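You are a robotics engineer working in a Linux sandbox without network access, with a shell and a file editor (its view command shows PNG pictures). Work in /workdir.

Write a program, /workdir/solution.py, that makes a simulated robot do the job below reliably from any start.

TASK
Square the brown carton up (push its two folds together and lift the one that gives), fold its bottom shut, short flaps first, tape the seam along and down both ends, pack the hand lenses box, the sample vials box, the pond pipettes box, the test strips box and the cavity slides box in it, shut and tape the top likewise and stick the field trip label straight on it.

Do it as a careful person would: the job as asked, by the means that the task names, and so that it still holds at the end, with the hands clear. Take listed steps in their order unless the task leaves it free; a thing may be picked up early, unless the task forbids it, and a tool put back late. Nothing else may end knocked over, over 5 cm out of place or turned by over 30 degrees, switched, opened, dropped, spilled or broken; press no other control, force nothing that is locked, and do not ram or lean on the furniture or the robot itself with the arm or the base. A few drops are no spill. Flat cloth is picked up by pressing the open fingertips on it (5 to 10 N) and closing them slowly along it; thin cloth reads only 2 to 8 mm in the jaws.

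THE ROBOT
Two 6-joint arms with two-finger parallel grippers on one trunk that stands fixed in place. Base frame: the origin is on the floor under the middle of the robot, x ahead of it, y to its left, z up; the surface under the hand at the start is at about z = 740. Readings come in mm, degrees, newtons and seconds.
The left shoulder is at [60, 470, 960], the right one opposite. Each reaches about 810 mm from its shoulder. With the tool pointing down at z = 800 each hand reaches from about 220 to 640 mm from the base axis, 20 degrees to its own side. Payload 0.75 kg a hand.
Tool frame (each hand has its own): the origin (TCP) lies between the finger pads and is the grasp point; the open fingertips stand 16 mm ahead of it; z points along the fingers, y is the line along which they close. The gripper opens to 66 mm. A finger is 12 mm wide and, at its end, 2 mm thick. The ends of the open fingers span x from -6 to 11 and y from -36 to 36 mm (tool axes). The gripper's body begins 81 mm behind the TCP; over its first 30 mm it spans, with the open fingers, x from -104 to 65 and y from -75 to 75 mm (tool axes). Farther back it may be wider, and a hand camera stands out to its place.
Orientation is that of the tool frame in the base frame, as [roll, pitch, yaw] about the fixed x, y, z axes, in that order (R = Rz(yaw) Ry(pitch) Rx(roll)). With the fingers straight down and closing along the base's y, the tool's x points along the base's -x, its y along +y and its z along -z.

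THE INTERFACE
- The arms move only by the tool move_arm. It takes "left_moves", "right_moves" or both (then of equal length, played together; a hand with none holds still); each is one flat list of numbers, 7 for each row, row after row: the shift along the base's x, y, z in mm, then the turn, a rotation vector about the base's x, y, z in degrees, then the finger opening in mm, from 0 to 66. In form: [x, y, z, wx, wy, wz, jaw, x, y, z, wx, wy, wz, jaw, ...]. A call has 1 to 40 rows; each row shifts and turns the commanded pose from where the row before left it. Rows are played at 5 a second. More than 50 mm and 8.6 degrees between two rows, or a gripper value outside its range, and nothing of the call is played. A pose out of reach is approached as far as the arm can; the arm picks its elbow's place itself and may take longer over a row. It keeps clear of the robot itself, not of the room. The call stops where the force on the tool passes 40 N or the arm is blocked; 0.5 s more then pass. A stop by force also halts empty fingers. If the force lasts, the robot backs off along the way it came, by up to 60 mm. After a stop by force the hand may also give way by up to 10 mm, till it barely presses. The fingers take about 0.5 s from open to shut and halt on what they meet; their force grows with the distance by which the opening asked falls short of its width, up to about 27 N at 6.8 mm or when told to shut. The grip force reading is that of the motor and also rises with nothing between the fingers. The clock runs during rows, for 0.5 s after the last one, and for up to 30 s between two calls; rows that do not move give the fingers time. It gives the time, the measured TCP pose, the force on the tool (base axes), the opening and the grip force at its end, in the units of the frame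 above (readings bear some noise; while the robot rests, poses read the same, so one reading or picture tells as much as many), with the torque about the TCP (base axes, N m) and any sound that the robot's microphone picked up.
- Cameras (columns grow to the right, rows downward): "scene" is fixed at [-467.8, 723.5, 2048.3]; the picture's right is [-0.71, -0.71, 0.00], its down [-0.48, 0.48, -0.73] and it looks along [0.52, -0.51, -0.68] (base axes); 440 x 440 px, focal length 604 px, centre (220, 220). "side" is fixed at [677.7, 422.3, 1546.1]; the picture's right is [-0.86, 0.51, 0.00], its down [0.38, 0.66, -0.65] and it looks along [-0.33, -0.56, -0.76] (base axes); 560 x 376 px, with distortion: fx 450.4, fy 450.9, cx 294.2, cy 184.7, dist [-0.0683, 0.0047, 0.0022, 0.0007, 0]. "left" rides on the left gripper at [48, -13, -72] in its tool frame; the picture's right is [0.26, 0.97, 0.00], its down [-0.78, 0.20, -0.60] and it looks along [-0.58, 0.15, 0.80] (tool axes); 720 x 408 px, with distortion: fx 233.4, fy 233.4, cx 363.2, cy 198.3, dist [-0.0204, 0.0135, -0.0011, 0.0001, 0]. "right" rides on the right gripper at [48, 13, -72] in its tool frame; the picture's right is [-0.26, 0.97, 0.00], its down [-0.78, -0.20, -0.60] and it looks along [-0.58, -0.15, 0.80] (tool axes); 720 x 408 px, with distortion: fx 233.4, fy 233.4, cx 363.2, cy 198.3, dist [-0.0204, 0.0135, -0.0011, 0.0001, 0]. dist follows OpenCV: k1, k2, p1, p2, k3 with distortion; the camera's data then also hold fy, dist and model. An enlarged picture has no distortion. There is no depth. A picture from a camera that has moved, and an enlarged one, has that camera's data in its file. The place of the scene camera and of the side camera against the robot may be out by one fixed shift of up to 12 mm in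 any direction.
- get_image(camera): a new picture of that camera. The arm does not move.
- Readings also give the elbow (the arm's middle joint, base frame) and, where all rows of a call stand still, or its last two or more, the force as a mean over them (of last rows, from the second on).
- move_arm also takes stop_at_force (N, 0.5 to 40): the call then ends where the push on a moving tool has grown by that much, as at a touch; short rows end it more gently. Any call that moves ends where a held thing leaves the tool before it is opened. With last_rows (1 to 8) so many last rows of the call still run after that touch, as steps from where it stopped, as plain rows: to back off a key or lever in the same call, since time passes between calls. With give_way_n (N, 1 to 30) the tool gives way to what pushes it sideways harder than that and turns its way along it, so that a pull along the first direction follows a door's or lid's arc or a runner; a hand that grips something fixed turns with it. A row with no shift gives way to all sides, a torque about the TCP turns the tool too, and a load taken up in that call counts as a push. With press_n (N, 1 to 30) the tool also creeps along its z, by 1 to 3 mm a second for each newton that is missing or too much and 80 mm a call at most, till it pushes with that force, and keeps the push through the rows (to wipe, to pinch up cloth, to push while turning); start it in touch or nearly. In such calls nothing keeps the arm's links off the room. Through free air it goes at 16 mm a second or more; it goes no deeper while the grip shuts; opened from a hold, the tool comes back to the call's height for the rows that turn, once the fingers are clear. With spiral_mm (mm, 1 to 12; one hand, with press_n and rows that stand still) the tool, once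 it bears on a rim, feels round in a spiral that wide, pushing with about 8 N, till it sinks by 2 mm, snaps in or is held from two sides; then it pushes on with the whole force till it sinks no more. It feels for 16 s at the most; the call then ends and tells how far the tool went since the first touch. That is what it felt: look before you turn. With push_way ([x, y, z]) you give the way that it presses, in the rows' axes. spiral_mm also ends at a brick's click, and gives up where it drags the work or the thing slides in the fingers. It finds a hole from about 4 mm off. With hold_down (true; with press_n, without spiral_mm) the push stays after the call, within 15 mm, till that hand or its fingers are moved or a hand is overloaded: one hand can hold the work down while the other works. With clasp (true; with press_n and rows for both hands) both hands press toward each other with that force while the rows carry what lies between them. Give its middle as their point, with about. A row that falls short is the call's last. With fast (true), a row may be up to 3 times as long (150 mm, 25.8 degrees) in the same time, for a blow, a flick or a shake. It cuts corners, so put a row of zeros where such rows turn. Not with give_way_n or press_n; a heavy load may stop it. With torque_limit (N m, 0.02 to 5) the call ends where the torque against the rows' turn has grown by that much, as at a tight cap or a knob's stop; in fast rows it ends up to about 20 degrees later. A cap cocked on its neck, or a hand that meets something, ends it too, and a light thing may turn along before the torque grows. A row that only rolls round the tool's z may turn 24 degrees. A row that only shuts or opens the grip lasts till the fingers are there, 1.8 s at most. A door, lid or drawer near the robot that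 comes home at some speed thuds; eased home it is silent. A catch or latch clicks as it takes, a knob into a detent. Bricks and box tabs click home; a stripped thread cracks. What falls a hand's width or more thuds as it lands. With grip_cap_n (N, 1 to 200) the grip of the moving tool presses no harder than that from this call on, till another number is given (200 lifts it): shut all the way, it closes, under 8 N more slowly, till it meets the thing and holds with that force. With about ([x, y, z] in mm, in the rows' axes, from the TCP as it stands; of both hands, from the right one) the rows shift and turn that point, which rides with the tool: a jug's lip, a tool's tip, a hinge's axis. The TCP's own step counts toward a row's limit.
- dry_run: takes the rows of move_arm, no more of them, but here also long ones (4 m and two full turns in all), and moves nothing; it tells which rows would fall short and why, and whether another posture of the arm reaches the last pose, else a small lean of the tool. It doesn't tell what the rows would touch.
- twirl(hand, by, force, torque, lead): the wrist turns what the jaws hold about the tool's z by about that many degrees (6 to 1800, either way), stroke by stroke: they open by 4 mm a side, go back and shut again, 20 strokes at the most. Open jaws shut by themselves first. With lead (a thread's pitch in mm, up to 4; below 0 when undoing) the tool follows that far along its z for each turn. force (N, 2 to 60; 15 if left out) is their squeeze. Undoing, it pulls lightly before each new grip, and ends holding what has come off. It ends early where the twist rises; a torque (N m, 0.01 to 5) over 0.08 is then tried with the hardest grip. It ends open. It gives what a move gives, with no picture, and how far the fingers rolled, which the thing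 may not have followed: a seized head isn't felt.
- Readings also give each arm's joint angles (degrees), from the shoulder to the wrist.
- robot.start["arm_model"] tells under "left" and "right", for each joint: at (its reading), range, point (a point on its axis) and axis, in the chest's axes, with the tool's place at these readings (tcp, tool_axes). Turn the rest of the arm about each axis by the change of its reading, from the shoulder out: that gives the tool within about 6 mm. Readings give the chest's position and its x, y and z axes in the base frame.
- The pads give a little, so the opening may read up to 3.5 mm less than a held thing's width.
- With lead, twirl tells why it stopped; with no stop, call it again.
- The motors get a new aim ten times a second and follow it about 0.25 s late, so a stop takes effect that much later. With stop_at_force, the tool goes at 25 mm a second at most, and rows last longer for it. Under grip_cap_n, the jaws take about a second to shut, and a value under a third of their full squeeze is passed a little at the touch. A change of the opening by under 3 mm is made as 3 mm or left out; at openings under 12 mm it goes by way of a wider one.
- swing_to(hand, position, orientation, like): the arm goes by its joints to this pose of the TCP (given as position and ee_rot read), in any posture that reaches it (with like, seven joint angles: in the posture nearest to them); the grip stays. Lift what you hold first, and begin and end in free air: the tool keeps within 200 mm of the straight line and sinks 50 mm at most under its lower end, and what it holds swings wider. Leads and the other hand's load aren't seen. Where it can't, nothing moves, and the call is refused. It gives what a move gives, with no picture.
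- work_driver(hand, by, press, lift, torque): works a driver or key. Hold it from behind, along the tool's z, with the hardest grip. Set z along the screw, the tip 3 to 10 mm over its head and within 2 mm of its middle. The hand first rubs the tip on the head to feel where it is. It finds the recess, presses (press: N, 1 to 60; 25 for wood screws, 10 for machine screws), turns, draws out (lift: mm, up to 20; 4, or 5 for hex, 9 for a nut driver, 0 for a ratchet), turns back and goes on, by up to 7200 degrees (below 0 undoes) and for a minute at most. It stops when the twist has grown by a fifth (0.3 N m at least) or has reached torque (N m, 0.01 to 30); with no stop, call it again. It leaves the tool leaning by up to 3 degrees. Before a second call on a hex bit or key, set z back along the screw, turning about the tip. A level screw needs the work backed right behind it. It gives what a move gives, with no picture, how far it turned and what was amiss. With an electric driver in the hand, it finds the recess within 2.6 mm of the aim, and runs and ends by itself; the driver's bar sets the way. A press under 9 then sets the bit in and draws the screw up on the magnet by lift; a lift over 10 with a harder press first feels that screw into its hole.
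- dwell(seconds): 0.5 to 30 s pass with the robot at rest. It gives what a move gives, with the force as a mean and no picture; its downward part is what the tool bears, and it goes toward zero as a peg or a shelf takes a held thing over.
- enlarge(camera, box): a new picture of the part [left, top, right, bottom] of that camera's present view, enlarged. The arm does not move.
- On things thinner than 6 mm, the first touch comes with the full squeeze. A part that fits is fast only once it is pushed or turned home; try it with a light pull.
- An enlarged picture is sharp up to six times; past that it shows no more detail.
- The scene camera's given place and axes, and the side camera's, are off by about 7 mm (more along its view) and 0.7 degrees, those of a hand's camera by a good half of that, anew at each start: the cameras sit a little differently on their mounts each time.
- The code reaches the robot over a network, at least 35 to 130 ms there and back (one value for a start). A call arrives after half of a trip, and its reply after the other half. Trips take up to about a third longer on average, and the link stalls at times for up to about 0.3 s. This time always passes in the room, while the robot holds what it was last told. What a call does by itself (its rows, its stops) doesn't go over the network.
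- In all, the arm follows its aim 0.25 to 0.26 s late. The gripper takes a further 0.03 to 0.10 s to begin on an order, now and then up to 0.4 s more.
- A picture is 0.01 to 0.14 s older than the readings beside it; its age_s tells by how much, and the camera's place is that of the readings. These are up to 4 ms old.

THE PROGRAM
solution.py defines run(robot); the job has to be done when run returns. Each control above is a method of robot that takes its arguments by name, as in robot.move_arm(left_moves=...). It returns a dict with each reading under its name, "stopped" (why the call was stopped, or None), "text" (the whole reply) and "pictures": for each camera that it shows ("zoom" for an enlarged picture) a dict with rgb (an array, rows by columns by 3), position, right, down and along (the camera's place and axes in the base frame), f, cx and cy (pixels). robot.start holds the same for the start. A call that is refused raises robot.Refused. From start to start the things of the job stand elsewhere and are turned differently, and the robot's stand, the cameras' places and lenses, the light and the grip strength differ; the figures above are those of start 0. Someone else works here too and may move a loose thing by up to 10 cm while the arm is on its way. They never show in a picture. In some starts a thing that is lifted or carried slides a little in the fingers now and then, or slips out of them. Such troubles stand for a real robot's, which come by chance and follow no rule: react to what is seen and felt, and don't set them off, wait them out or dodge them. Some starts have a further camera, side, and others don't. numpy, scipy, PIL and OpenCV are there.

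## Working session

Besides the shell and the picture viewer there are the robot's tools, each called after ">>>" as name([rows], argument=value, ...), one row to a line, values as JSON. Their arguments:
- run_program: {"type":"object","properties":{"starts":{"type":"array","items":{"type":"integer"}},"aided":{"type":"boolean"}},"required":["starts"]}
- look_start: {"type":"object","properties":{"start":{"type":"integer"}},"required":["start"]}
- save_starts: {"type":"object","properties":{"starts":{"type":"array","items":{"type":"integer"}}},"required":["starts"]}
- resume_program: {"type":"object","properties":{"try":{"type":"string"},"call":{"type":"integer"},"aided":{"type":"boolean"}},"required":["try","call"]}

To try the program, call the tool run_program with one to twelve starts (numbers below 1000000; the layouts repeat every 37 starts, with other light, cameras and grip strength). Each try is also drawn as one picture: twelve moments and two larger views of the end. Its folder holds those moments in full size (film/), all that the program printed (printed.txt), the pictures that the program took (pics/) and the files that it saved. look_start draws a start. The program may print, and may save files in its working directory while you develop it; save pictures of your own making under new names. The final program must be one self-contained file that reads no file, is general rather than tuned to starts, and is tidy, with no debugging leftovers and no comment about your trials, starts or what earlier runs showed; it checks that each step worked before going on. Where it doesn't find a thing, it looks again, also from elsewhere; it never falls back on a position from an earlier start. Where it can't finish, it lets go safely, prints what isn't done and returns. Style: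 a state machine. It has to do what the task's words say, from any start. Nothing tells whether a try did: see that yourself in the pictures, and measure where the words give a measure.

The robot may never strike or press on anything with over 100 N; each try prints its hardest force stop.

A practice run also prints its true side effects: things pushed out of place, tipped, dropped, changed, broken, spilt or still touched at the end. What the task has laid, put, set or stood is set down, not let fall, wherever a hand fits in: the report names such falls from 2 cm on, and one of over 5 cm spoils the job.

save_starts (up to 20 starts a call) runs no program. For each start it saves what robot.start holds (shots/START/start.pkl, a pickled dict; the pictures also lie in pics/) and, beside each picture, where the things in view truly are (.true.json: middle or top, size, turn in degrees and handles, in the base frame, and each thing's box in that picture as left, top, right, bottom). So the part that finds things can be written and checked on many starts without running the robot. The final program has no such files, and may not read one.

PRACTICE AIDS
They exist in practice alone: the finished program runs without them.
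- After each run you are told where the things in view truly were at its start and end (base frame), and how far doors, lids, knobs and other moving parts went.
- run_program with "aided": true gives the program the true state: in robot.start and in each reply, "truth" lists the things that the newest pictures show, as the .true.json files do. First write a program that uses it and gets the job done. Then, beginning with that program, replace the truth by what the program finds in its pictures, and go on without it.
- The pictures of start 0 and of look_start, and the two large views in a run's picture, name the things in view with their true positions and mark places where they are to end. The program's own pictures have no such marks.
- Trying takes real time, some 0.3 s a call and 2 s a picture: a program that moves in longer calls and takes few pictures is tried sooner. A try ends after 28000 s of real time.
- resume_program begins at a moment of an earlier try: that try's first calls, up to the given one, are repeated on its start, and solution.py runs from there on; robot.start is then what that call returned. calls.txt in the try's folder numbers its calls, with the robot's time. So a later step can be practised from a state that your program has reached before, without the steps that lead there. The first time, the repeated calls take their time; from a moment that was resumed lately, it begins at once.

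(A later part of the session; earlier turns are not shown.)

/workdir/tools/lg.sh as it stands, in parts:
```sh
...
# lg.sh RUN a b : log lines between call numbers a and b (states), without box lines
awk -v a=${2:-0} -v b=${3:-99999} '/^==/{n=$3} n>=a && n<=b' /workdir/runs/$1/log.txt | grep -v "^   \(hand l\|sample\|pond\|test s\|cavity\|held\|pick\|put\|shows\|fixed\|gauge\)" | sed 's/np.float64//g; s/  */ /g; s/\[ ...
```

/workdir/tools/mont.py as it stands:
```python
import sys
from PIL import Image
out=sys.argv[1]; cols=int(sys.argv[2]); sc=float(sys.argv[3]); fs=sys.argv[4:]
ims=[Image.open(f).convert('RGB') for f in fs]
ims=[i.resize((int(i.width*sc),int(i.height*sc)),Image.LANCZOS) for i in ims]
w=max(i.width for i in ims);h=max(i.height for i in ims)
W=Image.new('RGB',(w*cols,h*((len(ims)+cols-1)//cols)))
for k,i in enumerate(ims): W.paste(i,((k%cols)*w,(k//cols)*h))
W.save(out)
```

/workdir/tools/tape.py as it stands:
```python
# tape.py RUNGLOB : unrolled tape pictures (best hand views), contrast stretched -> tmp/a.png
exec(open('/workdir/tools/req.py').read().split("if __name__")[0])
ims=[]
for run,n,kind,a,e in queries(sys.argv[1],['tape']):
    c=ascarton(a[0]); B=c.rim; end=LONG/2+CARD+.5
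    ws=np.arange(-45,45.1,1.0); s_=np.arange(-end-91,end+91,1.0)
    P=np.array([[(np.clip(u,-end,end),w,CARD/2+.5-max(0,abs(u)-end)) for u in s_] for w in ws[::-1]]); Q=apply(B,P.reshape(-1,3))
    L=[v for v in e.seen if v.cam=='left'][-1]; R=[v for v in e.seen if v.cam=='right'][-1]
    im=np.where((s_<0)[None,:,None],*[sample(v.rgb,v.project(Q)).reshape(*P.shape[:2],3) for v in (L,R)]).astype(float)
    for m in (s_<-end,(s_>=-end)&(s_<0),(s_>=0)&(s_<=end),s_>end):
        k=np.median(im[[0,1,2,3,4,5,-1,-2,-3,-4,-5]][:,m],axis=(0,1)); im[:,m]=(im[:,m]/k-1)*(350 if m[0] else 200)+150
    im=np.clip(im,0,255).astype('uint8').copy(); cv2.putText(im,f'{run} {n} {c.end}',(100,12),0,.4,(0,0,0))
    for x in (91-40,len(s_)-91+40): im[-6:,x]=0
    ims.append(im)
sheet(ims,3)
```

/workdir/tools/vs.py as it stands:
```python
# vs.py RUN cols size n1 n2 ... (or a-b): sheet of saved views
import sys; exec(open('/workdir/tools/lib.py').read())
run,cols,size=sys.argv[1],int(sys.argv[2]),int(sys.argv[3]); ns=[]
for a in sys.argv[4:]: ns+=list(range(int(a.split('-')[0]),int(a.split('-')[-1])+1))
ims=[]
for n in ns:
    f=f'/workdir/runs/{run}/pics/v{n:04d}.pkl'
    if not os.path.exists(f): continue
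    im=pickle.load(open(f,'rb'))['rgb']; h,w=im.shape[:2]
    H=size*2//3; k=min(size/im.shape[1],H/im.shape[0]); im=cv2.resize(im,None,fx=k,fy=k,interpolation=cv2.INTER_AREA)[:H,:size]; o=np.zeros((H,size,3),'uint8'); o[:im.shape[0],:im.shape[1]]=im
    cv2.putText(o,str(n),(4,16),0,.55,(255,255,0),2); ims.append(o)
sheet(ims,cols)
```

```bash
cd /workdir; cat src/sight.py src/shapes.py
```

```text
# Hue and its leeway (degrees), and the least saturation in plain light and in glare, in the plane of
# log(red / green) and log(green / blue).
PAINTS = {"card": (58, 34, 0.21, 0.21), "tape": (66, 16, 0.72, 0.72), "red": (3, 24, 0.3, 0.22), "mat": (-132, 40, 0.13, 0.13),
          "hand lenses": (150, 30, 0.27, 0.25), "sample vials": (85, 13, 0.27, 0.2), "pond pipettes": (50, 22, 0.33, 0.17),
          "test strips": (-62, 32, 0.25, 0.14), "cavity slides": (-126, 28, 0.3, 0.17)}
TABLE_TINT = vec(-0.06, 0.08)
EDGES = np.array([s for s in itertools.product((-1, 0, 1), repeat=3) if s.count(0) == 1], float)


def ramp(values, low, high):
    return np.clip((values - low) / (high - low), 0, 1).astype(np.float32)


def tint_of(rgb):
    return -np.diff(np.log(rgb + np.float32(8)), axis=-1)


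def colour_cast(views):
    """A camera's cast, from how it shows the bare table."""
    spots = np.array([(x, y, TABLE) for x in range(290, 700, 15) for y in range(-660, 420, 15)])
    seen = np.vstack([sample(view.rgb, pixels[view.sees(pixels)]) for view in views for pixels in [view.project(spots)]])
    tints = tint_of(seen[(seen.min(1) > 105) & (seen.max(1) < 245)]) - TABLE_TINT
    tints = tints[np.linalg.norm(tints, axis=1) < 0.25]
    return np.median(tints, axis=0) if len(tints) > 50 else np.zeros(2)


def paint(view, name):
    """How much each pixel has the colour of this name, from 0 to 1."""
    if name not in view.paints:
        smooth = cv2.GaussianBlur(view.rgb.astype(np.float32), (0, 0), 0.7)
        a, b = np.moveaxis(tint_of(smooth) - view.cast, -1, 0)
        strength, light = np.hypot(a, b), smooth.max(-1)
        if name == "robot":
            found = ramp(strength, 0.22, 0.14) * ramp(light, 125, 95) * (1 - paint(view, "mat") * ramp(light, 50, 70))
        elif name == "white":
            found = ramp(smooth.min(-1), 115, 175)
        elif name == "stripe":
            found = ramp(smooth.min(-1), 90, 130) * ramp(b - a, 0.1, 0.04) * ramp(strength, 0.2, 0.12)
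        elif name == "dark":
            found = ramp(light, 150, 110) * ramp(strength, 0.4, 0.3)
        else:
            hue, leeway, plain, glaring = PAINTS[name]
            least = plain + (glaring - plain) * ramp(light, 205, 240)
            off = np.abs(wrap(np.degrees(np.arctan2(b, a)) - hue))
            found = ramp(off, leeway * 1.25, leeway * 0.75) * ramp(strength, least * 0.7, least * 1.4)
        view.paints[name] = found
    return view.paints[name]


def moved(blocks, T):
    return [(into @ inverse(T), half) for into, half in blocks]


def first_hit(eye, points, blocks):
    """How far along each ray from the eye through a point it meets a block: 1 at the point, infinite if never."""
    if not len(blocks):
        return np.full(len(points), np.inf)
    into, half = map(np.array, zip(*blocks))
    start = (into[:, :3, :3] @ eye + into[:, :3, 3])[..., None]
    way = into[:, :3, :3] @ (points - eye).T + 1e-9
    a, b = (-half[..., None] - start) / way, (half[..., None] - start) / way
    enter, leave = np.minimum(a, b).max(1), np.maximum(a, b).min(1)
    return np.where((enter < leave) & (enter > 0), enter, np.inf).min(0)


def outline(view, own, hiding, spacing):
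    """Points on the outline that blocks have in a view: their block, their place in it and in the room, and the way out."""
    into, half = map(np.array, zip(*own))
    eye = into[:, :3, :3] @ view.eye + into[:, :3, 3]
    part, edge = np.nonzero((EDGES * eye[:, None] > half[:, None]).sum(2) == 1)
    along = 1 - np.abs(EDGES[edge])
    counts = np.round(2 * (half[part] * along).sum(1) / spacing).astype(int)
    shares = np.concatenate([(np.arange(n) + 0.5) / max(n, 1) * 2 - 1 for n in counts] + [[]])
    part, edge, along = (np.repeat(a, counts, axis=0) for a in (part, edge, along))
    local = (EDGES[edge] + along * shares[:, None]) * half[part]
    out = np.cross(along, local - eye[part])
    out *= (np.sign((out * local).sum(1)) / np.linalg.norm(out, axis=1))[:, None]
    points = np.einsum("nji,nj->ni", into[part, :3, :3], local - into[part, :3, 3])
    out = np.einsum("nji,nj->ni", into[part, :3, :3], out)
    keep = view.sees(view.project(points), 4) & (first_hit(view.eye, points - out, hiding) > 0.995)
    for beyond in (1.0, 5.0):
        keep &= np.isinf(first_hit(view.eye, points + beyond * out, own))
    return part[keep], local[keep], points[keep], out[keep]


def find_edges(view, name, points, out, reach):
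    """How far out from each point the paint ends, whether it does, and whether the robot is in the way."""
    grain = np.median(np.linalg.norm(points - view.eye, axis=1)) / view.f
    step = max(reach / 24, 0.5 * grain, 0.25)
    wide = int(np.ceil(max(3.5, 2.5 * grain) / step))
    steps = (np.arange(-wide - int(reach / step), wide + int(reach / step)) + 0.5) * step
    pixels = view.project(points[:, None] + steps[:, None] * out[:, None])

    def means(values):
        sums = np.pad(np.cumsum(values, axis=1), ((0, 0), (1, 0)))
        runs = (sums[:, wide:] - sums[:, :-wide]) / wide
        return runs[:, :-wide], runs[:, wide:]

    inside, outside = means(sample(paint(view, name), pixels))
    blind = ~view.sees(pixels) | (name != "white" and sample(paint(view, "robot"), pixels) > 0.5)
    covered = np.maximum(*means(blind)) > 0.45
    offsets = steps[wide - 1:len(steps) - wide] + step / 2
    drop = (inside - outside) * ~covered
    rows, best = np.arange(len(points)), (drop * (1 - 0.4 * (offsets / reach) ** 2)).argmax(1)
    found = (drop[rows, best] > 0.2 + 0.25 * inside[rows, best]) & (best > 0) & (best < len(offsets) - 1)
    return offsets[best], found, ~found & covered[:, len(offsets) // 2], grain


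class Fit:
    """The numbers with which a shape's outlines best meet those in the pictures.

    shape(numbers) lists the parts, each as the name of a paint, its blocks and the blocks that may hide them.
    """

    def __init__(self, views, shape, guess, spread, reach=20.0, spacing=7.0):
        self.views, self.shape, self.spacing = views, shape, spacing
        self.guess, self.spread = np.array(guess, float), np.array(spread, float)
        self.numbers = self.guess.copy()
        while reach > 4:
            self.improve(reach)
            reach *= 0.62
        self.improve(4.0)
        self.improve(3.5)

    def improve(self, reach):
        size, parts = len(self.numbers), self.shape(self.numbers)
        nudged = [self.shape(self.numbers + d) for d in np.eye(size) * 0.05]
        rows, misses, noise, looked = [np.zeros((0, size + 2 * len(self.views)))], [[]], [[]], 0
        for k, (name, own, hiding) in enumerate(parts):
            frames = np.linalg.inv([[into for into, _ in other[k][1]] for other in nudged])
            for j, view in enumerate(self.views):
                part, local, points, out = outline(view, own, hiding, self.spacing)
                if len(points) < 3:
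                    continue
                offsets, found, covered, grain = find_edges(view, name, points, out, reach)
                after = np.einsum("knij,nj->kni", frames[..., :3, :3][:, part], local) + frames[..., :3, 3][:, part]
                row = np.zeros((len(points), rows[0].shape[1]))
                row[:, :size] = ((after - points) * out).sum(2).T / 0.05
                row[:, size + 2 * j:size + 2 * j + 2] = out @ view.place[:3, :2] * view.doubt
                rows.append(row[found])
                misses.append(offsets[found])
                noise.append(np.full(found.sum(), np.hypot(1.5, 1.5 * grain)))
                looked += np.sum(~covered)
        J, misses, noise = np.vstack(rows), np.concatenate(misses), np.concatenate(noise)
        prior = np.concatenate([self.spread, np.ones(2 * len(self.views))]) ** -2.0
        pull = np.pad(self.guess - self.numbers, (0, 2 * len(self.views))) * prior
        change = np.zeros(len(prior))
        for scale in np.geomspace(reach, max(reach / 6, 1.0), 5):
            weights = 1 / (1 + ((misses - J @ change) / scale) ** 2) ** 2 / noise ** 2
            normal = J.T @ (J * weights[:, None]) + np.diag(prior)
            change = np.linalg.solve(normal, J.T @ (misses * weights) + pull)
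        self.numbers = self.numbers + change[:size]
        self.doubts = np.sqrt(np.diag(np.linalg.inv(normal)))[:size]
        self.hits = int(np.sum(np.abs(misses - J @ change) < 2.2))
        self.share, self.score = self.hits / max(looked, 1), 3 * self.hits - 2 * looked


def cover(views, name, points, hiding=()):
    """How much of this paint the views show at each point, and how many of them see the point."""
    total, weight = np.zeros(len(points)), np.zeros(len(points))
    for view in views:
        pixels = view.project(points)
        seen = view.sees(pixels) & (first_hit(view.eye, points, hiding) > 0.999)
        sight = seen * ramp(view.f / np.linalg.norm(points - view.eye, axis=1), 0.15, 0.6)
        if name != "dark":
            sight = sight * (1 - sample(paint(view, "robot"), pixels))
        total, weight = total + sight * sample(paint(view, name), pixels), weight + sight
    return total / np.maximum(weight, 1e-6), weight


def search(views, parts, yaws, low, high, cell=5.0, taken=()):
    """The level place between two corners where flat patches of paint best show; with it, how well they do.

    Each part is a paint, a height, the blocks that have the paint, and how much it counts.
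    """
    xs, ys = (np.arange(a, b, cell) for a, b in zip(low, high))
    floor = np.stack(np.meshgrid(xs, ys, indexing="ij"), -1).reshape(-1, 2)
    radius = max(np.linalg.norm(into[:2, 3]) + np.linalg.norm(half[:2]) for part in parts for into, half in part[2]) + 15
    near = np.arange(-int(radius / cell), int(radius / cell) + 1) * cell
    patch = np.stack(np.meshgrid(near, near, [0.0], indexing="ij"), -1).reshape(-1, 3)
    scores = np.zeros((len(yaws), len(xs), len(ys)))
    for name, height, blocks, counts in parts:
        points = np.column_stack([floor, np.full(len(floor), height)])
        share, weight = cover(views, name, points)
        shown = share * weight / (weight + 0.3)
        for z in (height, TABLE + 5) if taken else ():
            shown *= distances(points + (z - height) * Z, taken).min(0) > 3
        for score, yaw in zip(scores, yaws):
            away = distances(patch @ rot(Z, yaw), blocks).min(0).reshape(len(near), -1)
            inside, ring = away <= 0, (away > 3) & (away < 15)
            kernel = inside / inside.sum() - 0.5 * ring / ring.sum()
            score += counts * cv2.filter2D(shown.reshape(len(xs), -1), -1, kernel, borderType=cv2.BORDER_CONSTANT)
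    k, i, j = np.unravel_index(scores.argmax(), scores.shape)
    return vec(xs[i], ys[j], yaws[k]), scores.max()


HERE = np.eye(4)


def level(x, y, yaw, z):
    return pose(rot(Z, yaw), (x, y, z))


def disc(middle, radius, thickness):
    half = radius * vec(np.cos(np.pi / 12), np.sin(np.pi / 12), 0) + Z * thickness / 2
    return [block(pose(rot(Z, a), middle), -half, half) for a in range(0, 180, 30)]


def box_looks(name):
    """The coloured part of a box and its white stripe."""
    half = BOXES[name] / 2
    return [block(HERE, -half * (1, 0.56, 1), half)], [block(HERE, -half, half * (1, -0.56, 1))]


def panel_blocks(carton):
    return [block(*panel) for panel in carton.panels().values()]


GUN_HANDLE = [block(HERE, (-152, -30, -11), (-21, -6, 11)), block(HERE, (-152, -26, -15), (-21, -10, 15))]
GUN_PLATE = [block(HERE, (-37, -40, -30), (130, 29, -24)), block(HERE, (-37, -30, -25), (-19, -6, -13))]
GUN_HUB, GUN_ROLL = disc((38, 9, 25.5), 37, 1), disc((38, 9, 0), 54, 48)
LABEL_WHITE, LABEL_WHOLE = [block(HERE, -LABEL_HALF, LABEL_HALF - 13 * Y)], [block(HERE, -LABEL_HALF, LABEL_HALF)]
FEEDER_TOP = [block(HERE, (-60, -15, -1), (-36, 92, 1)), block(HERE, (36, -15, -1), (60, 92, 1)),
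              block(HERE, (-60, 54, -1), (60, 92, 1))]
MAT_TOP = [block(HERE, (-150, -200, -0.5), (150, 200, 0.5))]
GUN_LEVEL, LABEL_LEVEL = TABLE + 29.0, TABLE + 75.5


def fit_level(views, looks, T, spread=(20, 20, 15, 1.0), reach=14.0, hiding=()):
    """Fits a thing that lies level near T. Its looks list a paint, blocks and hiding blocks for each part."""
    def shape(numbers):
        at = level(*numbers)
        return [(name, moved(own, at), moved(others, at) + list(hiding)) for name, own, others in looks]

    fit = Fit(views, shape, (*T[:2, 3], yaw_of(T), T[2, 3]), spread, reach, 5.0)
    fit.pose = level(*fit.numbers[:3], T[2, 3])
    return fit


def stripe_shows(views, name, T, hiding):
    """How well the pictures bear out the white stripe on the top of a box at T, and the coloured sides under it."""
    half, along = BOXES[name] / 2, np.linspace(-0.9, 0.9, 9)
    stripe = [(x, -0.78, 1) for x in along]
    sides = [(x, y, 0.7) for x in along for y in (-1, 1)] + [(x, -0.8, z) for x in (-1, 1) for z in (0, 0.3, 0.6)]
    hiding, score = [block(T, 0.5 - half, half - 0.5), *hiding], 0.0
    for colour, points, counts in ((name, stripe, -1), ("stripe", stripe, 1), (name, sides, 1)):
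        share, weight = cover(views, colour, apply(T, half * points), hiding)
        score += np.sum(weight * (counts * (share - 0.5) - 0.5))
    return score


def fit_box(views, name, T, hiding, trust=0.0):
    """Fits a box near T, either way round; trust favours the way that T has."""
    fits = [fit_level(views, [(name, *box_looks(name))], T @ pose(rot(Z, turn)), hiding=hiding) for turn in (0, 180)]
    scores = [stripe_shows(views, name, fit.pose, hiding) + 20 * fit.share for fit in fits]
    DEV["stripe"] = scores, fits  # dev
    return fits[int(scores[1] > scores[0] + trust)]


def search_box(views, name, low, high, taken=()):
    size = BOXES[name]
    own = [block(HERE, -size * (0.5, 0.42, 0.5), size * (0.5, 0.42, 0.5))]
    at, _ = search(views, [(name, TABLE + size[2] - 6, own, 1.0)], np.arange(0, 180, 10), low, high, taken=taken)
    return level(*at, TABLE + size[2] / 2)


GUN_LOOKS = [("red", GUN_HANDLE + GUN_HUB, GUN_ROLL)]
LABEL_LOOKS = [("white", LABEL_WHITE, [])]


def search_gun(views, low, high):
    parts = [("red", GUN_LEVEL + 8, GUN_HANDLE, 1.0), ("red", GUN_LEVEL + 26, disc((38, 9, 0), 37, 1), 1.0)]
    return level(*search(views, parts, np.arange(-180, 180, 5), low, high, cell=6.0)[0], GUN_LEVEL)


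def search_label(views, low, high):
    parts = [("white", LABEL_LEVEL, LABEL_WHITE, 1.0), ("dark", LABEL_LEVEL, FEEDER_TOP, 1.5)]
    return level(*search(views, parts, np.arange(-160, -19, 7), low, high)[0], LABEL_LEVEL)


def fit_carton(views, guess, reach=20.0, hiding=(), spread=(20, 20, 10), opening=0.0, flaps=(0, 0, 0, 0)):
    """Fits the carton's place and, as far as they are given a spread, its opening and its upper flaps."""
    spreads = np.array([*spread, opening, *flaps], float)
    free = spreads > 0
    every = np.array([guess.x, guess.y, guess.yaw, guess.opening, *guess.flaps[guess.end]])

    def carton(numbers):
        every[free] = numbers
        return guess.but(**dict(zip(("x", "y", "yaw", "opening"), every))).with_flaps(every[4:])

    fit = Fit(views, lambda numbers: [("card", panel_blocks(carton(numbers)), list(hiding))], every[free], spreads[free], reach)
    fit.carton = carton(fit.numbers)
    return fit


def search_carton(views, guess, low, high, yaws):
    height = guess.pose[2, 3]
    corners = guess.but(x=0, y=0, yaw=0).corners()
    half = np.ptp(corners, axis=0) / 2 if guess.stance == "lying" else vec(LONG, SHORT, WALL) / 2 + CARD
    at, _ = search(views, [("card", height, [block(HERE, -half, half)], 1.0)], yaws, low, high, cell=8.0)
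    return guess.but(**dict(zip(("x", "y", "yaw"), at)))


def likeliest_flaps(views, guess):
    """The carton with each upper flap at the angle at which its outline shows best."""
    def showing(carton, side):
        blocks = dict(zip(carton.panels(), panel_blocks(carton)))
        flap, score = list(blocks).index((side, carton.end)), 0.0
        for view in views:
            part, _, points, out = outline(view, list(blocks.values()), [], 7.0)
            if np.sum(part == flap) > 2:
                _, found, covered, _ = find_edges(view, "card", points[part == flap], out[part == flap], 7.0)
                score += found.sum() - 0.7 * np.sum(~found & ~covered)
        return score

    for k in (0, 2, 1, 3):
        angles = guess.flaps[guess.end]
        tried = [guess.with_flaps(np.where(np.arange(4) == k, a, angles)) for a in [angles[k], *range(-70, 91, 10)]]
        scores = [showing(carton, SIDES[k]) for carton in tried]
        if max(scores) > scores[0] + 8:
            guess = tried[int(np.argmax(scores))]
    return guess


def fit_gun_in_hand(views, tool, guess, spread, reach):
    """Fits how the gun hangs in the jaws: its swing, its pitch, its twist and how far it has slid along and across."""
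    def shape(numbers):
        G = tool @ gun_in_hand(*numbers)
        red, roll, plate = (moved(blocks, G) for blocks in (GUN_HANDLE + GUN_HUB, GUN_ROLL, GUN_PLATE))
        return [("red", red, roll + plate), ("tape", roll, red[:2] + plate)]

    return Fit(views, shape, guess, spread, reach, 4.0)


def fit_box_in_hand(views, name, T):
    """Fits how far a held box has slid and tipped in the jaws from the pose T."""
    def place(numbers):
        return T @ pose(rot(Y, numbers[0]), (numbers[1], numbers[2], numbers[3]))

    def shape(numbers):
        return [(name, *(moved(blocks, place(numbers)) for blocks in box_looks(name)))]

    fit = Fit(views, shape, np.zeros(4), (12, 10, 1.5, 4), 14.0, 4.0)
    fit.pose = place(fit.numbers)
    return fit


def fit_label_in_hand(views, T):
    """Fits how a held label is turned and shifted from the pose T, and how far it droops."""
    def slid(numbers):
        return placed(rot(Z, numbers[0]), LABEL_PINCH, LABEL_PINCH + (numbers[1], numbers[2], 0))

    def shape(numbers):
        drooping = placed(rot(X, -numbers[3]), LABEL_PINCH, LABEL_PINCH + numbers[4] * Z)
        return [("white", moved(LABEL_WHITE, T @ slid(numbers) @ drooping), [])]

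    fit = Fit(views, shape, (0, 0, 0, 6, 0), (3, 4, 4, 5, 2), 14.0, 4.0)
    fit.pose = T @ slid(fit.numbers)
    return fit


def band_shows(view, points, across, hiding):
    """By how much a band along these points differs in colour from the card on both sides, as far as it is in sight."""
    spots = np.asarray(points)[:, None] + np.array([-43, -40, -37, -11, -7, 7, 11, 37, 40, 43])[:, None] * across
    pixels = view.project(spots)
    clear = view.sees(pixels) & (first_hit(view.eye, spots.reshape(-1, 3), hiding) > 0.999).reshape(spots.shape[:2])
    colours = np.log(sample(cv2.GaussianBlur(view.rgb, (0, 0), 1.0), pixels) + 8.0)
    rows = (clear & (colours[..., 0] - colours[..., 2] > 0.2)).all(1)
    if rows.sum() < len(points) / 2:
        return 0.0
    first, band, second = (part.mean((0, 1)) for part in np.split(colours[rows], [3, 7], axis=1))
    return min(np.linalg.norm(band - (first + share * (second - first))) for share in np.linspace(0, 1, 5))
```

```bash
cd /workdir; sed 's/np.float64//g; s/  */ /g; s/\[ /[/g' runs/116_start28/log.txt | cut -c1-170 | head -70; python3 tools/mont.py tmp/a.png 4 0.75 runs/116_start28/film/0[2-9]*.png
```

```text
== survey 0 t0
 cal 3158 0.19 0.94
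 C #32 LRLRLR 1991 0.96 d0.3 ly [378.4 -317.1 -93.7 2. ] [0 0 0 0] | err [1.2 -1.1 -0.1 0. ] [0 0 0 0] 
 hand lenses #32 LRLRLR 487 0.96 d0.6 [283.2 61.7 756. 153.4] | err [0.2 -1.3 0. -0.6] 
 sample vials #32 LRLRLR 750 0.94 d0.5 [557.9 -20.4 757. 58. ] | err [-0.1 -1.4 0. 0. ] 
 pond pipette #32 LRLRLR 678 0.92 d0.4 [432.7 145.5 754. 123.1] | err [0.7 -1.5 0. 0.1] 
 test strips #32 LRLRLR 517 0.96 d0.6 [288.9 -74.7 753. -156.2] | err [-0.1 -0.7 -1. 0.8] tilt 1
 cavity slide #32 LRLRLR 527 0.87 d0.4 [404.9 -24.9 751. -61.9] | err [-1.1 -1.9 0. 0.1] 
 red tape gun #32 LRLRLR 485 0.56 d0.7 [474.4 -652.3 769. 7.4] | err [-1.6 -2.3 0. 0.4] 
 field trip l #32 LRLRLR 434 0.40 d0.7 [663.8 -136.2 817.6 -104.1] | err [-0.2 -1.2 2.6 -0.1] 
 mat [399.1 -306. -0.3 740.2] 1813 0.65 [0.3 0.3 0.1 0.2]
 gauge -0.12 [-0.5 -1.3 0. ]
 fixed scene [8.3 4.7 -0.5 17.9 5. -10.1] 1124 0.94 [1.7 2.3 1.3 2.2 1. 2.9]
 fixed side [0.5 13.3 4.6 13.8 -6.8 7.1] 1159 0.9 [1.5 2. 1.3 1.5 1.2 2.3]
== clear_site 38 t0
 hand lenses #42 Lscsi 156 0.97 d0.8 [282.3 61.8 756. 153.9] | err [-0.7 -0. 0. -0. ] 
 pick hand lenses [-1.3 0.1 -1.6]
 held #49 L 79 0.99 d1.2 [-1.8 -0.9 4.7 -0. -0.1 0. ] | true [-1.8 -2.1 2.4] 0
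 put hand lenses [0. 0.4 1. ]
 hand lenses #57 Lscsi 158 0.93 d0.8 [285.3 191.1 756. 128.9] | err [0. -0.8 0. 0. ] 
 pond pipette #61 Lscsi 161 0.93 d0.8 [433. 144.9 754. 123.6] | err [0.8 -0.6 0. 0.7] 
 pick pond pipettes [-0.5 0.9 -1.9]
 held #68 L 59 1.00 d1.5 [-1.4 -0.4 7. 0. -0.9 0. ] | true [-0.3 -1.7 3.8] 0
 put pond pipettes [-0.6 0.2 1.3]
 pond pipette #76 Lscsi 168 0.93 d0.8 [404.7 191.2 754. 141. ] | err [0.4 -0.4 0. 0.2] 
 test strips #80 Lscsi 129 0.96 d0.8 [289. -75.2 753. -156.9] | err [0.3 -0. -1. 0.2] tilt 1
 pick test strips [-1.5 -0.5 -0.1]
 held #86 L 62 0.91 d2.3 [-2.3 -0.7 4.6 -0. -0.7 -0. ] | true [-2.7 -1.1 1.9] 2
 put test strips [-0. -0.1 2.3]
 test strips #94 Lscsi 138 0.93 d0.8 [486.4 230.5 753. 151.1] | err [1. 0. 0. 0.3] 
 cavity slide #98 Lscsi 99 0.97 d0.8 [405.5 -25.4 751. -61.9] | err [-0.3 -1. 0. 0.2] 
 pick cavity slides [-1.7 -0.1 -1.8]
 held #105 L 50 1.00 d2.8 [-4. -0.6 4.1 -0. -1.4 -0. ] | true [-4.2 -2.1 2.6] 1
 put cavity slides [-1.7 1.9 0.7]
 cavity slide #113 Lscsi 90 0.98 d0.8 [283.7 312.6 751. 145.3] | err [-0.8 -0.2 0. 0.5] 
 sample vials #119 LRscsi 119 0.84 d0.9 [592.7 28.3 757. 57.7] | err [-1.2 -2.9 0. -0.1] 
!! TROUBLE clear_site 119 the sample vials box is not where it was
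 PEEK 120 Bt=0 Bw=178 Fb=0 Ft=0 Lb=0 Lt=0 Lw=2
== take_stock 120 t0
 C #126 Rscsi 420 0.94 d0.8 ly [378. -316.6 -93.8 2.3] [0 0 0 0] | err [1.5 0.8 -0.1 0.3] [0 0 0 0] 
 C #132 LRscsi 546 0.91 d0.8 ly [378.6 -316.9 -93.7 1.9] [0 0 0 0] | err [2. 0.5 0. -0.1] [0 0 0 0] 
 hand lenses #137 Lscsi 120 0.91 d1.1 [285.2 191.3 756. 128.8] | err [-0. -0.5 0. -0.1] 
 sample vials #141 LRscsi 9 0.07 d4.1 NONE | true [607. 49.2 757. ] 57.88 0
 lookout sample vials box left
 sample vials #146 scsiLRscsi 247 0.93 d0.6 [607.9 49.5 757. 57.5] | err [1. 0.3 0. -0.4] 
 pond pipette #148 scsi 121 0.92 d1.3 [404.7 192.7 754. 141. ] | err [0.4 1.1 0. 0.1] 
 test strips #150 scsi 92 0.91 d1.4 [486.4 232.4 753. 150.8] | err [1. 2. 0. -0.] 
 cavity slide #152 scsi 50 0.98 d1.4 [283.2 314.8 751. 145. ] | err [-1.3 2. 0. 0.2] 
== clear_site 152 t0
 sample vials #158 LRscsi 142 0.91 d0.8 [648.2 38.2 757. 85.5] | err [1.3 0.1 0. -0.4] 
 sample vials #164 LRscsi 175 0.88 d0.8 [668.8 33.8 757. 68.8] | err [1.9 0.8 0. 0.9] 
!! TROUBLE clear_site 164 no hand gets at the sample vials box
 PEEK 165 Bb=0 Bt=0 Bw=178 Ft=0 Lt=0 Rb=-0 Rw=2
== take_stock 165 t0
 C #172 Rscsi 420 0.95 d0.8 ly [378.1 -316.7 -93.8 2.3] [0 0 0 0] | err [1.5 0.7 -0.2 0.3] [0 0 0 0] 
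 C #178 LRscsi 564 0.94 d0.8 ly [379.1 -316.7 -93.7 1.9] [0 0 0 0] | err [2.5 0.6 0.1 -0.1] [0 0 0 0] 
 hand lenses #182 scsi 112 0.90 d1.3 [284.7 192.7 756. 128.7] | err [-0.6 0.9 0. -0.2] 
 sample vials #186 LRscsi 172 0.92 d1.0 [669.2 35. 757. 68.7] | err [2.2 1.9 0. 0.8] 
 pond pipette #189 Lscsi 161 0.93 d0.8 [404.1 190.7 754. 140.8] | err [-0.1 -0.9 0. -0. ] 
 test strips #192 Lscsi 116 0.95 d1.1 [485.7 230. 753. 150.9] | err [0.4 -0.4 0. 0.1] 
 cavity slide #195 Lscsi 59 1.00 d1.3 [283.5 312.9 751. 145. ] | err [-1. 0.1 0. 0.2] 
== clear_site 195 t0
!! TROUBLE clear_site 195 no hand gets at the sample vials box
 PEEK 196 Bb=0 Bt=0 Bw=178 Fb=0 Lb=0 Rb=-0 Rw=2
== take_stock 196 t0
 C #201 Rscsi 417 0.94 d0.8 ly [378.2 -316.7 -93.8 2.2] [0 0 0 0] | err [1.7 0.7 -0.2 0.2] [0 0 0 0] 
 C #207 LRscsi 570 0.95 d0.8 ly [378.4 -316.7 -93.7 2. ] [0 0 0 0] | err [1.8 0.6 0.1 -0. ] [0 0 0 0] 
 hand lenses #211 scsi 112 0.90 d1.3 [284.7 192.7 756. 128.7] | err [-0.6 0.9 0. -0.2] 
 sample vials #215 LRscsi 172 0.92 d1.0 [669.4 35.2 757. 68.8] | err [2.4 2.1 0. 0.9] 
 pond pipette #218 Lscsi 161 0.93 d0.8 [404.3 190.8 754. 140.9] | err [0. -0.8 0. 0. ] 
```

View /workdir/tmp/a.png

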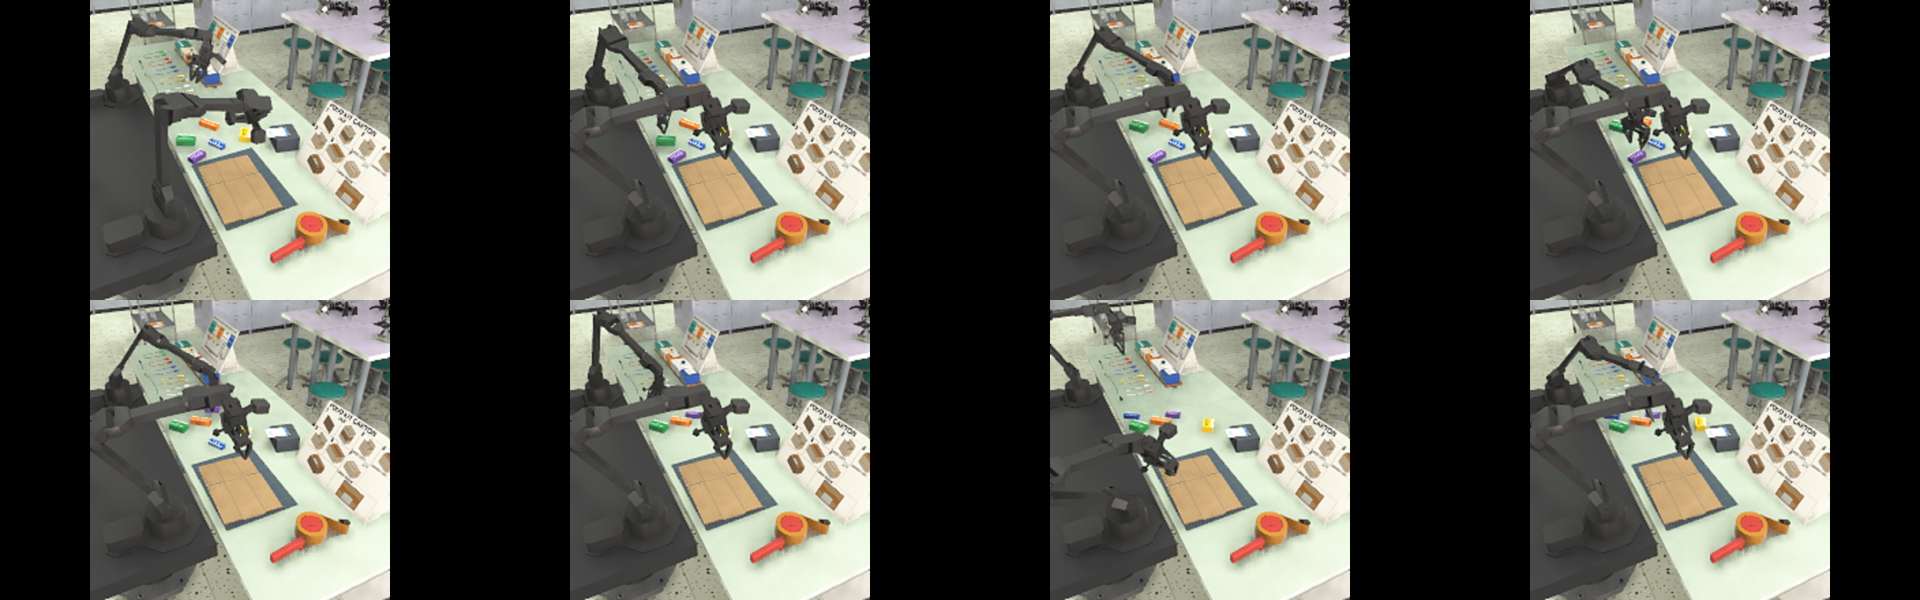

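```bash
cd /workdir; for f in $(grep -l "not where it was" runs/09[5-9]*/log.txt runs/1*/log.txt); do echo $f; grep -B1 "not where it was" $f | sed 's/np.float64//g; s/  */ /g; s/\[ /[/g' | cut -c1-130 | head -6; done; sed -n 1,60p src/kin.py | head -60; grep -n "BOXES\b" src/model.py | head -3; sed -n 1,22p src/model.py
```

```text
runs/108_start24/log.txt
 cavity slide #699 Lscsi 59 0.67 d0.9 [554.4 144.9 751. -15.3] | err [-5.9 -8.9 0. 0. ] 
!! TROUBLE pack_boxes 699 the cavity slides box is not where it was
runs/108_start42/log.txt
 hand lenses #387 Lscsi 166 0.94 d0.8 [569.4 179.5 756. 152.1] | err [-0.6 0.5 0. 0.1] 
!! TROUBLE pack_boxes 387 the hand lenses box is not where it was
runs/116_start28/log.txt
 sample vials #119 LRscsi 119 0.84 d0.9 [592.7 28.3 757. 57.7] | err [-1.2 -2.9 0. -0.1] 
!! TROUBLE clear_site 119 the sample vials box is not where it was
import numpy as np
from scipy.spatial.transform import Rotation

X, Y, Z = np.eye(3)
SIDE = {"left": -1.0, "right": 1.0}
SHOULDER = {"left": np.array([60.0, 470.0, 960.0]), "right": np.array([60.0, -470.0, 960.0])}
UPPER_ARM, FOREARM, HAND = np.array([59.55, 0.0, 300.0]), 300.0, 199.8
JOINT_LOW = np.array([-175.0, -104.0, 2.0, -175.0, -105.0, -175.0])
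JOINT_HIGH = np.array([175.0, 70.0, 178.0, 175.0, 126.0, 175.0])


def vec(*values):
    return np.array(values, float)


def unit(v):
    return np.asarray(v, float) / np.linalg.norm(v)


def rot(axis, degrees):
    return from_rotvec(unit(axis) * degrees)


def rotvec(matrix):
    return np.degrees(Rotation.from_matrix(matrix).as_rotvec())


def from_rotvec(degrees):
    return cv2.Rodrigues(np.radians(np.asarray(degrees, float)))[0]


def pose(matrix=None, position=(0, 0, 0)):
    T = np.eye(4)
    if matrix is not None:
        T[:3, :3] = matrix
    T[:3, 3] = position
    return T


def apply(T, points):
    return np.asarray(points, float) @ T[:3, :3].T + T[:3, 3]


def inverse(T):
    return pose(T[:3, :3].T, -T[:3, :3].T @ T[:3, 3])


def frame(z, x=None, y=None):
    """Axes with the given z and with x (or y) as near as can be to the given one."""
    z = unit(z)
    if x is None:
        x = np.cross(y, z)
    x = unit(x - z * np.dot(x, z))
    return np.column_stack([x, np.cross(z, x), z])


def heading(yaw, dip=0.0):
    a, d = np.radians(yaw), np.radians(dip)
    return vec(np.cos(a) * np.cos(d), np.sin(a) * np.cos(d), -np.sin(d))

5:BOXES = {"hand lenses": vec(86, 52, 32), "sample vials": vec(80, 54, 34), "pond pipettes": vec(104, 38, 28),


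WALL, FLAP, CARD = 91.0, 70.0, 4.0
LONG, SHORT = 210.0, 140.0
BOXES = {"hand lenses": vec(86, 52, 32), "sample vials": vec(80, 54, 34), "pond pipettes": vec(104, 38, 28),
         "test strips": vec(78, 40, 26), "cavity slides": vec(82, 32, 22)}
PACKING = {"hand lenses": (-41, 0, 6), "sample vials": (30, 0, 6), "pond pipettes": (-1, -4, 39),
           "test strips": (-53, -16, 38), "cavity slides": (48, -16, 40)}
GUN_PARTS = [((-153, -30, -14), (-15, -6, 14)), ((-16, -50, -29), (93, 63, 29)), ((90, -63, -29), (154, -10, 29))]
GUN_SKIN = np.vstack([skin(*part) for part in GUN_PARTS])
GUN_GRIP, GUN_ROLLER, GUN_NOSE = vec(-78, -18, 0), vec(142, -51, 1), vec(154, 0, -29)
GUN_MASS_AT, GUN_WEIGHT, ROLLER_RADIUS = vec(15, -5, 0), 6.0, 12.0
ROLLER_END, ROLLER_TOP = LONG / 2 + CARD + ROLLER_RADIUS, CARD / 2 + ROLLER_RADIUS
FINGERTIP = vec(5, 0, 16.5)
PINCH = vec(5, 0, 12)
LABEL_HALF, LABEL_BEND, LABEL_PINCH = vec(32, 50, 0.2), vec(0, -17, 0), vec(0, -37, 0)
MAT = TABLE + 1.0
SIDES = ("front", "right", "back", "left")


class Carton:
    """The carton: u runs along its front wall, v toward its top flaps, w toward its back wall."""
```

```bash
cd /workdir; grep -v "^   \(hand l\|sample\|pond\|test s\|cavity\|C \|red\|field\)" runs/116_start2/log.txt | head -48 | sed 's/  */ /g' | cut -c1-150; python3 tools/tape.py '116_start*'
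```

```text
== survey 0 t0
 cal 3710 0.19 0.95
 mat [354. -65.1 -0. 740.5] 33 0.01 [1.1 2.3 1. 0.3]
 lookout mat right
 mat [354. -65.1 -0. 740.5] 33 0.01 [1.1 2.3 1. 0.3]
 lookout mat left
 mat [354. -65.1 -0. 740.5] 33 0.01 [1.1 2.3 1. 0.3]
 lookout mat right
 mat [354. -64.3 -0. 740.5] 43 0.01 [1. 2. 1. 0.3]
 lookout mat right
 mat [354. -64.3 -0. 740.5] 46 0.01 [1. 2. 1. 0.3]
 lookout mat left
 mat [354. -64.4 -0.1 740.5] 50 0.01 [0.9 1.9 1. 0.3]
 lookout mat left
 mat [353.9 -51.5 -0.1 740.5] 50 0.01 [1. 2.5 1. 0.3]
 lookout mat left
 mat [298.1 -50.2 -0. 740.5] 93 0.03 [3.2 3. 1. 0.3]
!! TROUBLE survey 53 the mat is not to be seen
 PEEK 54 Bb=0 Bt=0 Bw=178 Fb=0 Ft=0 Lb=0 Lt=0 Lw=2 Rw=2
== take_stock 54 t0
== survey 58 t93
 cal 3614 0.2 0.95
 mat [354.5 -65.2 -0. 740.5] 36 0.01 [1.1 2.3 1. 0.3]
 lookout mat right
 mat [354.5 -65.2 -0. 740.5] 36 0.01 [1.1 2.3 1. 0.3]
 lookout mat left
 mat [354.5 -65.2 -0. 740.5] 36 0.01 [1.1 2.3 1. 0.3]
 lookout mat right
 mat [354.7 -63.8 -0. 740.5] 47 0.01 [1. 2.2 1. 0.3]
 lookout mat right
 mat [354.6 -63.7 -0. 740.5] 50 0.01 [1. 2.2 1. 0.3]
 lookout mat left
 mat [354.7 -63.8 -0. 740.5] 54 0.01 [1. 2.1 1. 0.3]
 lookout mat left
 mat [354.8 -61.6 -0.1 740.5] 53 0.01 [1. 2.1 1. 0.3]
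 lookout mat left
 mat [295.7 -51.7 -0. 740.5] 75 0.02 [3.2 2.9 1. 0.3]
!! TROUBLE survey 111 the mat is not to be seen
 PEEK 112 Bb=0 Bt=0 Bw=178 Fb=0 Ft=0 Lb=0 Lt=0 Lw=2
== take_stock 112 t0
== survey 116 t186
 cal 3674 0.19 0.94
 mat [354.5 -64.9 -0. 740.5] 33 0.01 [1.2 2.1 1. 0.3]
 lookout mat right
 mat [354.5 -64.9 -0. 740.5] 33 0.01 [1.2 2.1 1. 0.3]
 lookout mat left
 mat [354.5 -64.9 -0. 740.5] 33 0.01 [1.2 2.1 1. 0.3]
 lookout mat right
```

View /workdir/tmp/a.png

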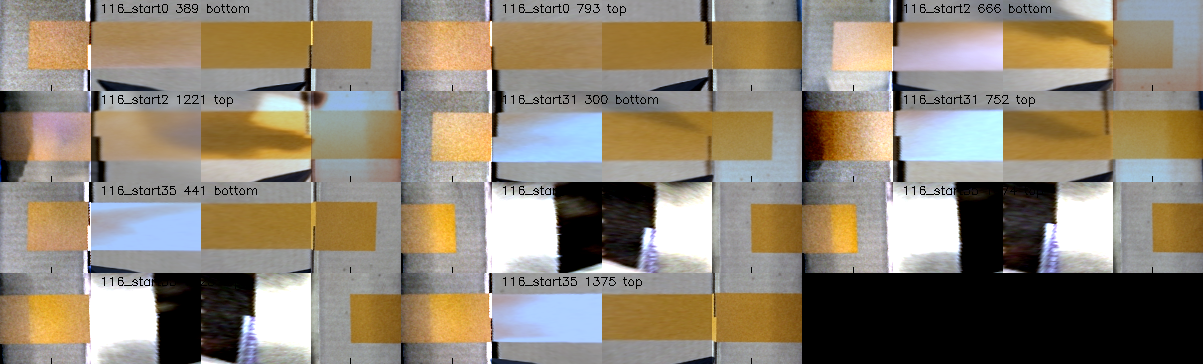

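```bash
cd /workdir; python3 tools/vs.py 116_start2 4 400 2-16; cp tmp/a.png tmp/b.png; awk '/^==/{n=$3} n>=760 && n<=1010' runs/116_start35/log.txt | sed 's/np.float64//g; s/  */ /g; s/\[ /[/g; s/(the readings are.*//' | grep -v "^ \(hand l\|sample\|pond\|test s\|cavity\|held\|pick\|put\|shows\)" | cut -c1-150 | head -90
```

```text
== bring_back 762 t1007
 C #768 LRscsi 351 0.88 d0.9 up [372.8 -139.3 -107.3 88.3] [1 -48 64 67] | err [1.6 -2.1 0.4 0.2] [2 -48 64 65] 
 C #778 LRscsi 387 0.89 d0.8 up [353.8 -144. -91.3 88. ] [1 -47 63 66] | err [2.8 -0.3 0.1 -0.1] [2 -47 64 64] 
== take_stock 778 t0
 C #785 Lscsi 294 0.78 d1.2 up [354. -146.4 -90.7 88.5] [-1 -44 62 68] | err [2.7 -3. 0.9 0.4] [2 -46 62 64] 
 C #791 LRscsi 480 0.79 d0.7 up [354.5 -143.9 -91.1 88.7] [-1 -54 59 74] | err [3.3 -0.1 0.3 0.6] [2 -46 64 64] 
== fold_short_flaps 793 t1060
 C #799 LRscsi 485 0.89 d0.7 up [352.9 -144.8 -91.5 87.6] [0 -47 58 64] | err [1.7 -1. -0.1 -0.5] [2 -46 64 64] 
 C #807 LRscsi 333 0.84 d0.9 up [353.4 -144.1 -91.1 87.9] [-1 -46 100 99] | err [2.5 -0.3 0.4 -0.2] [2 -46 105 94] 
 tip [-2.4 31.9 -33.7]
 C #812 LRscsi 306 0.81 d0.9 up [352.7 -143.2 -91.4 87.8] [0 -47 100 99] | err [1.6 0.7 0.1 -0.2] [2 -46 109 104] 
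 C #818 LRscsi 405 0.87 d0.8 up [352.6 -144.3 -91.9 87.8] [0 -46 101 101] | err [2.3 -0.1 0.1 -0.2] [0 -46 108 103] 
== fold_near_flap 818 t0
 PEEK 823 Bt=90 Bw=92 Fb=90 Ft=-46 Lb=90 Lt=109 Lw=88 Rt=104 hand[-41.3 3.9 -69. ]t0 samp[27.7 4.1 -69. ]t6 pond[-3.1 -0.9 -39. ]t0 test[-53.4 -23.5 -
 C #829 LRscsi 440 0.87 d0.7 up [357.5 -146.5 -92.6 88.2] [91 -46 95 85] | err [1.1 -0. 0.2 0.2] [90 -46 90 90] 
== fold_far_flap 829 t0
 pinch right 2.5
== check_flaps 840 t1133
 C #844 LRscsi 302 0.83 d0.9 up [354.2 -146.5 -92. 89.1] [89 92 83 87] | err [-0.4 -0.8 1. 1.1] [90 89 90 90] 
 proud -2.33
== fetch_gun 844 t0
 red tape gun #849 LRscsi 199 0.93 d1.1 [343.4 -619.5 769. 11.2]
 hang #861 LRscsi 214 0.41 d0.7 [21.7 -1.1 0.8 10.8 -2.8]
 hang #866 LRscsi 209 0.40 d0.6 [22.4 -1.1 0.8 11. -3.1]
== tape_left_wall 866 t0
 miss [-0.1 1.8 -1.5] [0. 0. 0.] 0 -143 -20
 hang #871 Rscsi 237 0.54 d1.0 [18.3 -2.8 -0. 11.6 -1.4]
 C #875 LRscsi 316 0.88 d0.9 up [352.2 -146.3 -92.8 88.2] [90 90 90 90] | err [-2.6 -0.4 0.1 0.3] [90 89 90 90] 
 miss [-0.6 0.5 -0.9] [-0.1 1.3 -1. ] 0 -131 -46
 miss [0.3 -0.3 -0.3] [-0.5 1.6 -1.7] 0 -131 -46
 miss [-4. -4.6 1.9] [-0.2 1.4 -1.9] 0 -121 -46
 miss [-3.9 -4.4 1.6] [-0.2 -1.9 -0.5] 1 -121 -46
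 miss [-4.7 0.5 1.8] [-0.2 -4.9 0.6] 2 -121 -46
 miss [-4.3 0.7 1.4] [-0.2 -4.5 1.9] 3 -121 -46
 miss [-4.3 0.7 1.4] [-0.2 -4. 2.9] 3 -121 -46
 miss [-4.9 0.7 0.1] [-0.2 -3.5 3.9] 3 -121 -26
 miss [-5.2 -1.1 -0.4] [-0.2 -3. 4. ] 3 -121 -6
 miss [-0.4 3.6 -2.8] [-0.2 -3.8 3.7] 0 -91 22
 miss [-1.5 2.2 1.2] [-0.5 -1.3 1.8] 0 -91 22
 miss [1.3 1.5 -1.4] [-1.6 0.2 2.6] 0 -90 14
 miss [1.5 0.4 -1.2] [-0.7 1.3 2.6] 1 -90 14
 miss [2. 0.2 -1.2] [0.3 1.6 2.6] 2 -90 14
 miss [2.3 0.2 -1.3] [1.7 1.7 2.6] 3 -90 14
 hang #893 Rscsi 228 0.56 d0.8 [19.6 -1.6 -0.7 12.8 -2.2]
 C #897 LRscsi 291 0.77 d0.8 up [352.8 -146.7 -92.9 87.5] [90 90 90 90] | err [-2. -0.5 -0.1 -0.4] [90 89 90 90] 
 roller -85.54 -6.36 13.15
== tape_seam 897 t0
 miss [-1.2 2.4 -0.7] [3.3 1.8 2.6] 3 -65 14
 miss [-1.7 -0.9 -0.7] [2.5 3.5 2.6] 3 -40 14
 miss [-2.5 -0.8 0.1] [1.3 2.9 2.6] 3 -10 14
 miss [-1.9 1.6 2.8] [-0.4 2.4 2.6] 3 20 14
 miss [1.3 1.9 3.8] [-1.8 3.5 2.6] 3 48 14
 miss [1.2 0.5 3.7] [-0.9 4.8 2.6] 3 74 14
== tape_right_wall 905 t1212
 hang #910 LRscsi 239 0.60 d0.7 [21.6 6.2 -0.5 12. -0.3] | true [21.1 6.4] roller err [-3.5 -3.5 -0.8]
 C #914 LRscsi 334 0.62 d0.9 up [357.4 -147.4 -92.4 88.2] [90 90 90 90] | err [2.7 -0.2 0.5 0.3] [90 49 90 90] 
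 miss [-0.1 1.7 2.6] [-0. 5.2 2.6] 3 97 14
 miss [-0.1 -7. -2.3] [-0.1 6.3 2.6] 0 130 10
 miss [1.3 -1.3 -0.7] [-0.1 1.4 1. ] 0 130 10
 miss [0.8 -0.5 0.3] [0.8 0.5 0.6] 0 129 -15
 miss [-3.6 -1.7 3. ] [1.4 0.2 0.8] 0 121 -29
 miss [-3.4 -0.3 2.4] [1.4 -1. 2.9] 1 121 -29
 miss [-3.2 -0.3 0.5] [1.4 -1.2 4.6] 2 121 -29
 miss [-3.1 0.1 0.5] [1.4 -1.4 4.9] 3 121 -29
924 t1237 l p[363.9 -23.9 806. ] e[19.6 15.4 -8.1] F[-2. 13. 1.] w0.0 r p[330.1 -480.2 915.5] e[2.6 -12.8 -3. ] F[4. -14. -8.] w23.1 heard=rip
 miss [-3.2 -1.7 -1.8] [1.4 -1.4 5.3] 3 121 -51
925 t1239 l p[363.9 -24.6 806.2] e[17.8 13.3 -7.4] F[-2. 11. 3.] w0.0 r p[331. -435.8 966.8] e[1. -10.6 -4.8] F[-0. -8. -9.] w23.3 heard=rip
 miss [-2. -1.8 -2.5] [1.4 -2.6 4. ] 3 121 -52
 miss [-8.2 -12.6 -8.6] [1.4 -3.8 2.2] 3 121 -54
927 t1243 l p[368.9 -20.3 803.8] e[19. 14.8 -8.7] F[2. 7. -0.] w0.0 r p[328.4 -361.7 1015.7] e[5.8 -14.5 0.5] F[1. -11. -3.] w23.2 heard=snap
 miss [-4.3 -2.4 -6.1] [1.4 -12.6 -3.8] 3 123 -54
== put_gun_back 929 t1247
 red tape gun #939 LRscsi 230 0.69 d1.0 [341.2 -622.1 769. 11.4] | err [-1.3 -3.9 0. 0.4] 
== check_tape 939 t0
 C #949 scsiLRscsi 897 0.69 d0.5 up [383.8 -145.9 -91.7 88. ] [90 90 90 90] | err [2.6 -0.3 0.3 0.1] [53 51 88 88] 
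 tape 105 123 130 124 93 35 19 26 26 33 37 30 39 5 5 108 107 104 104 1 1 20 4 4 9
!! TROUBLE check_tape 949 there is no tape on the left wall, the right wall, the seam
 PEEK 950 Bt=53 Ft=51 Lb=90 Lt=88 Lw=88 Rb=90 Rt=88 Rw=88 hand[-43.6 -2.4 -69. ]t0 samp[25.6 -6.3 -69. ]t5 pond[-5.3 -10.2 -39. ]t0 test[-54.8 -29.7 -
== take_stock 950 t0
 C #957 Lscsi 366 0.88 d1.2 up [380.3 -146.9 -92.1 87.3] [53 50 84 93] | err [-1.2 -1.7 0.2 -0.6] [53 51 84 88] 
 C #963 LRscsi 463 0.80 d0.7 up [380.2 -146.8 -92.2 87.1] [55 49 85 93] | err [-1. -1.1 -0.1 -0.8] [53 51 88 88] 
== hold_flaps 965 t1301
 C #969 Lscsi 250 0.80 d1.4 up [383. -144.6 -91.8 84.9] [55 49 85 93] | err [1.8 1. 0.3 -3. ] [53 51 88 88] 
== check_flaps 970 t1312
 C #973 Lscsi 259 0.81 d1.3 up [384.2 -146.1 -92.1 88.4] [89 92 92 82] | err [1. 0.4 0.3 0.5] [90 89 90 90] 
 proud -2.59
== fetch_gun 973 t0
 red tape gun #978 LRscsi 206 0.93 d1.0 [341.2 -622.1 769. 11.3]
 hang #990 LRscsi 207 0.46 d0.8 [21.4 -1. 0.8 10.5 -3.9]
 hang #995 LRscsi 218 0.48 d0.6 [21.4 -1.1 0.9 10.5 -4.2]
```

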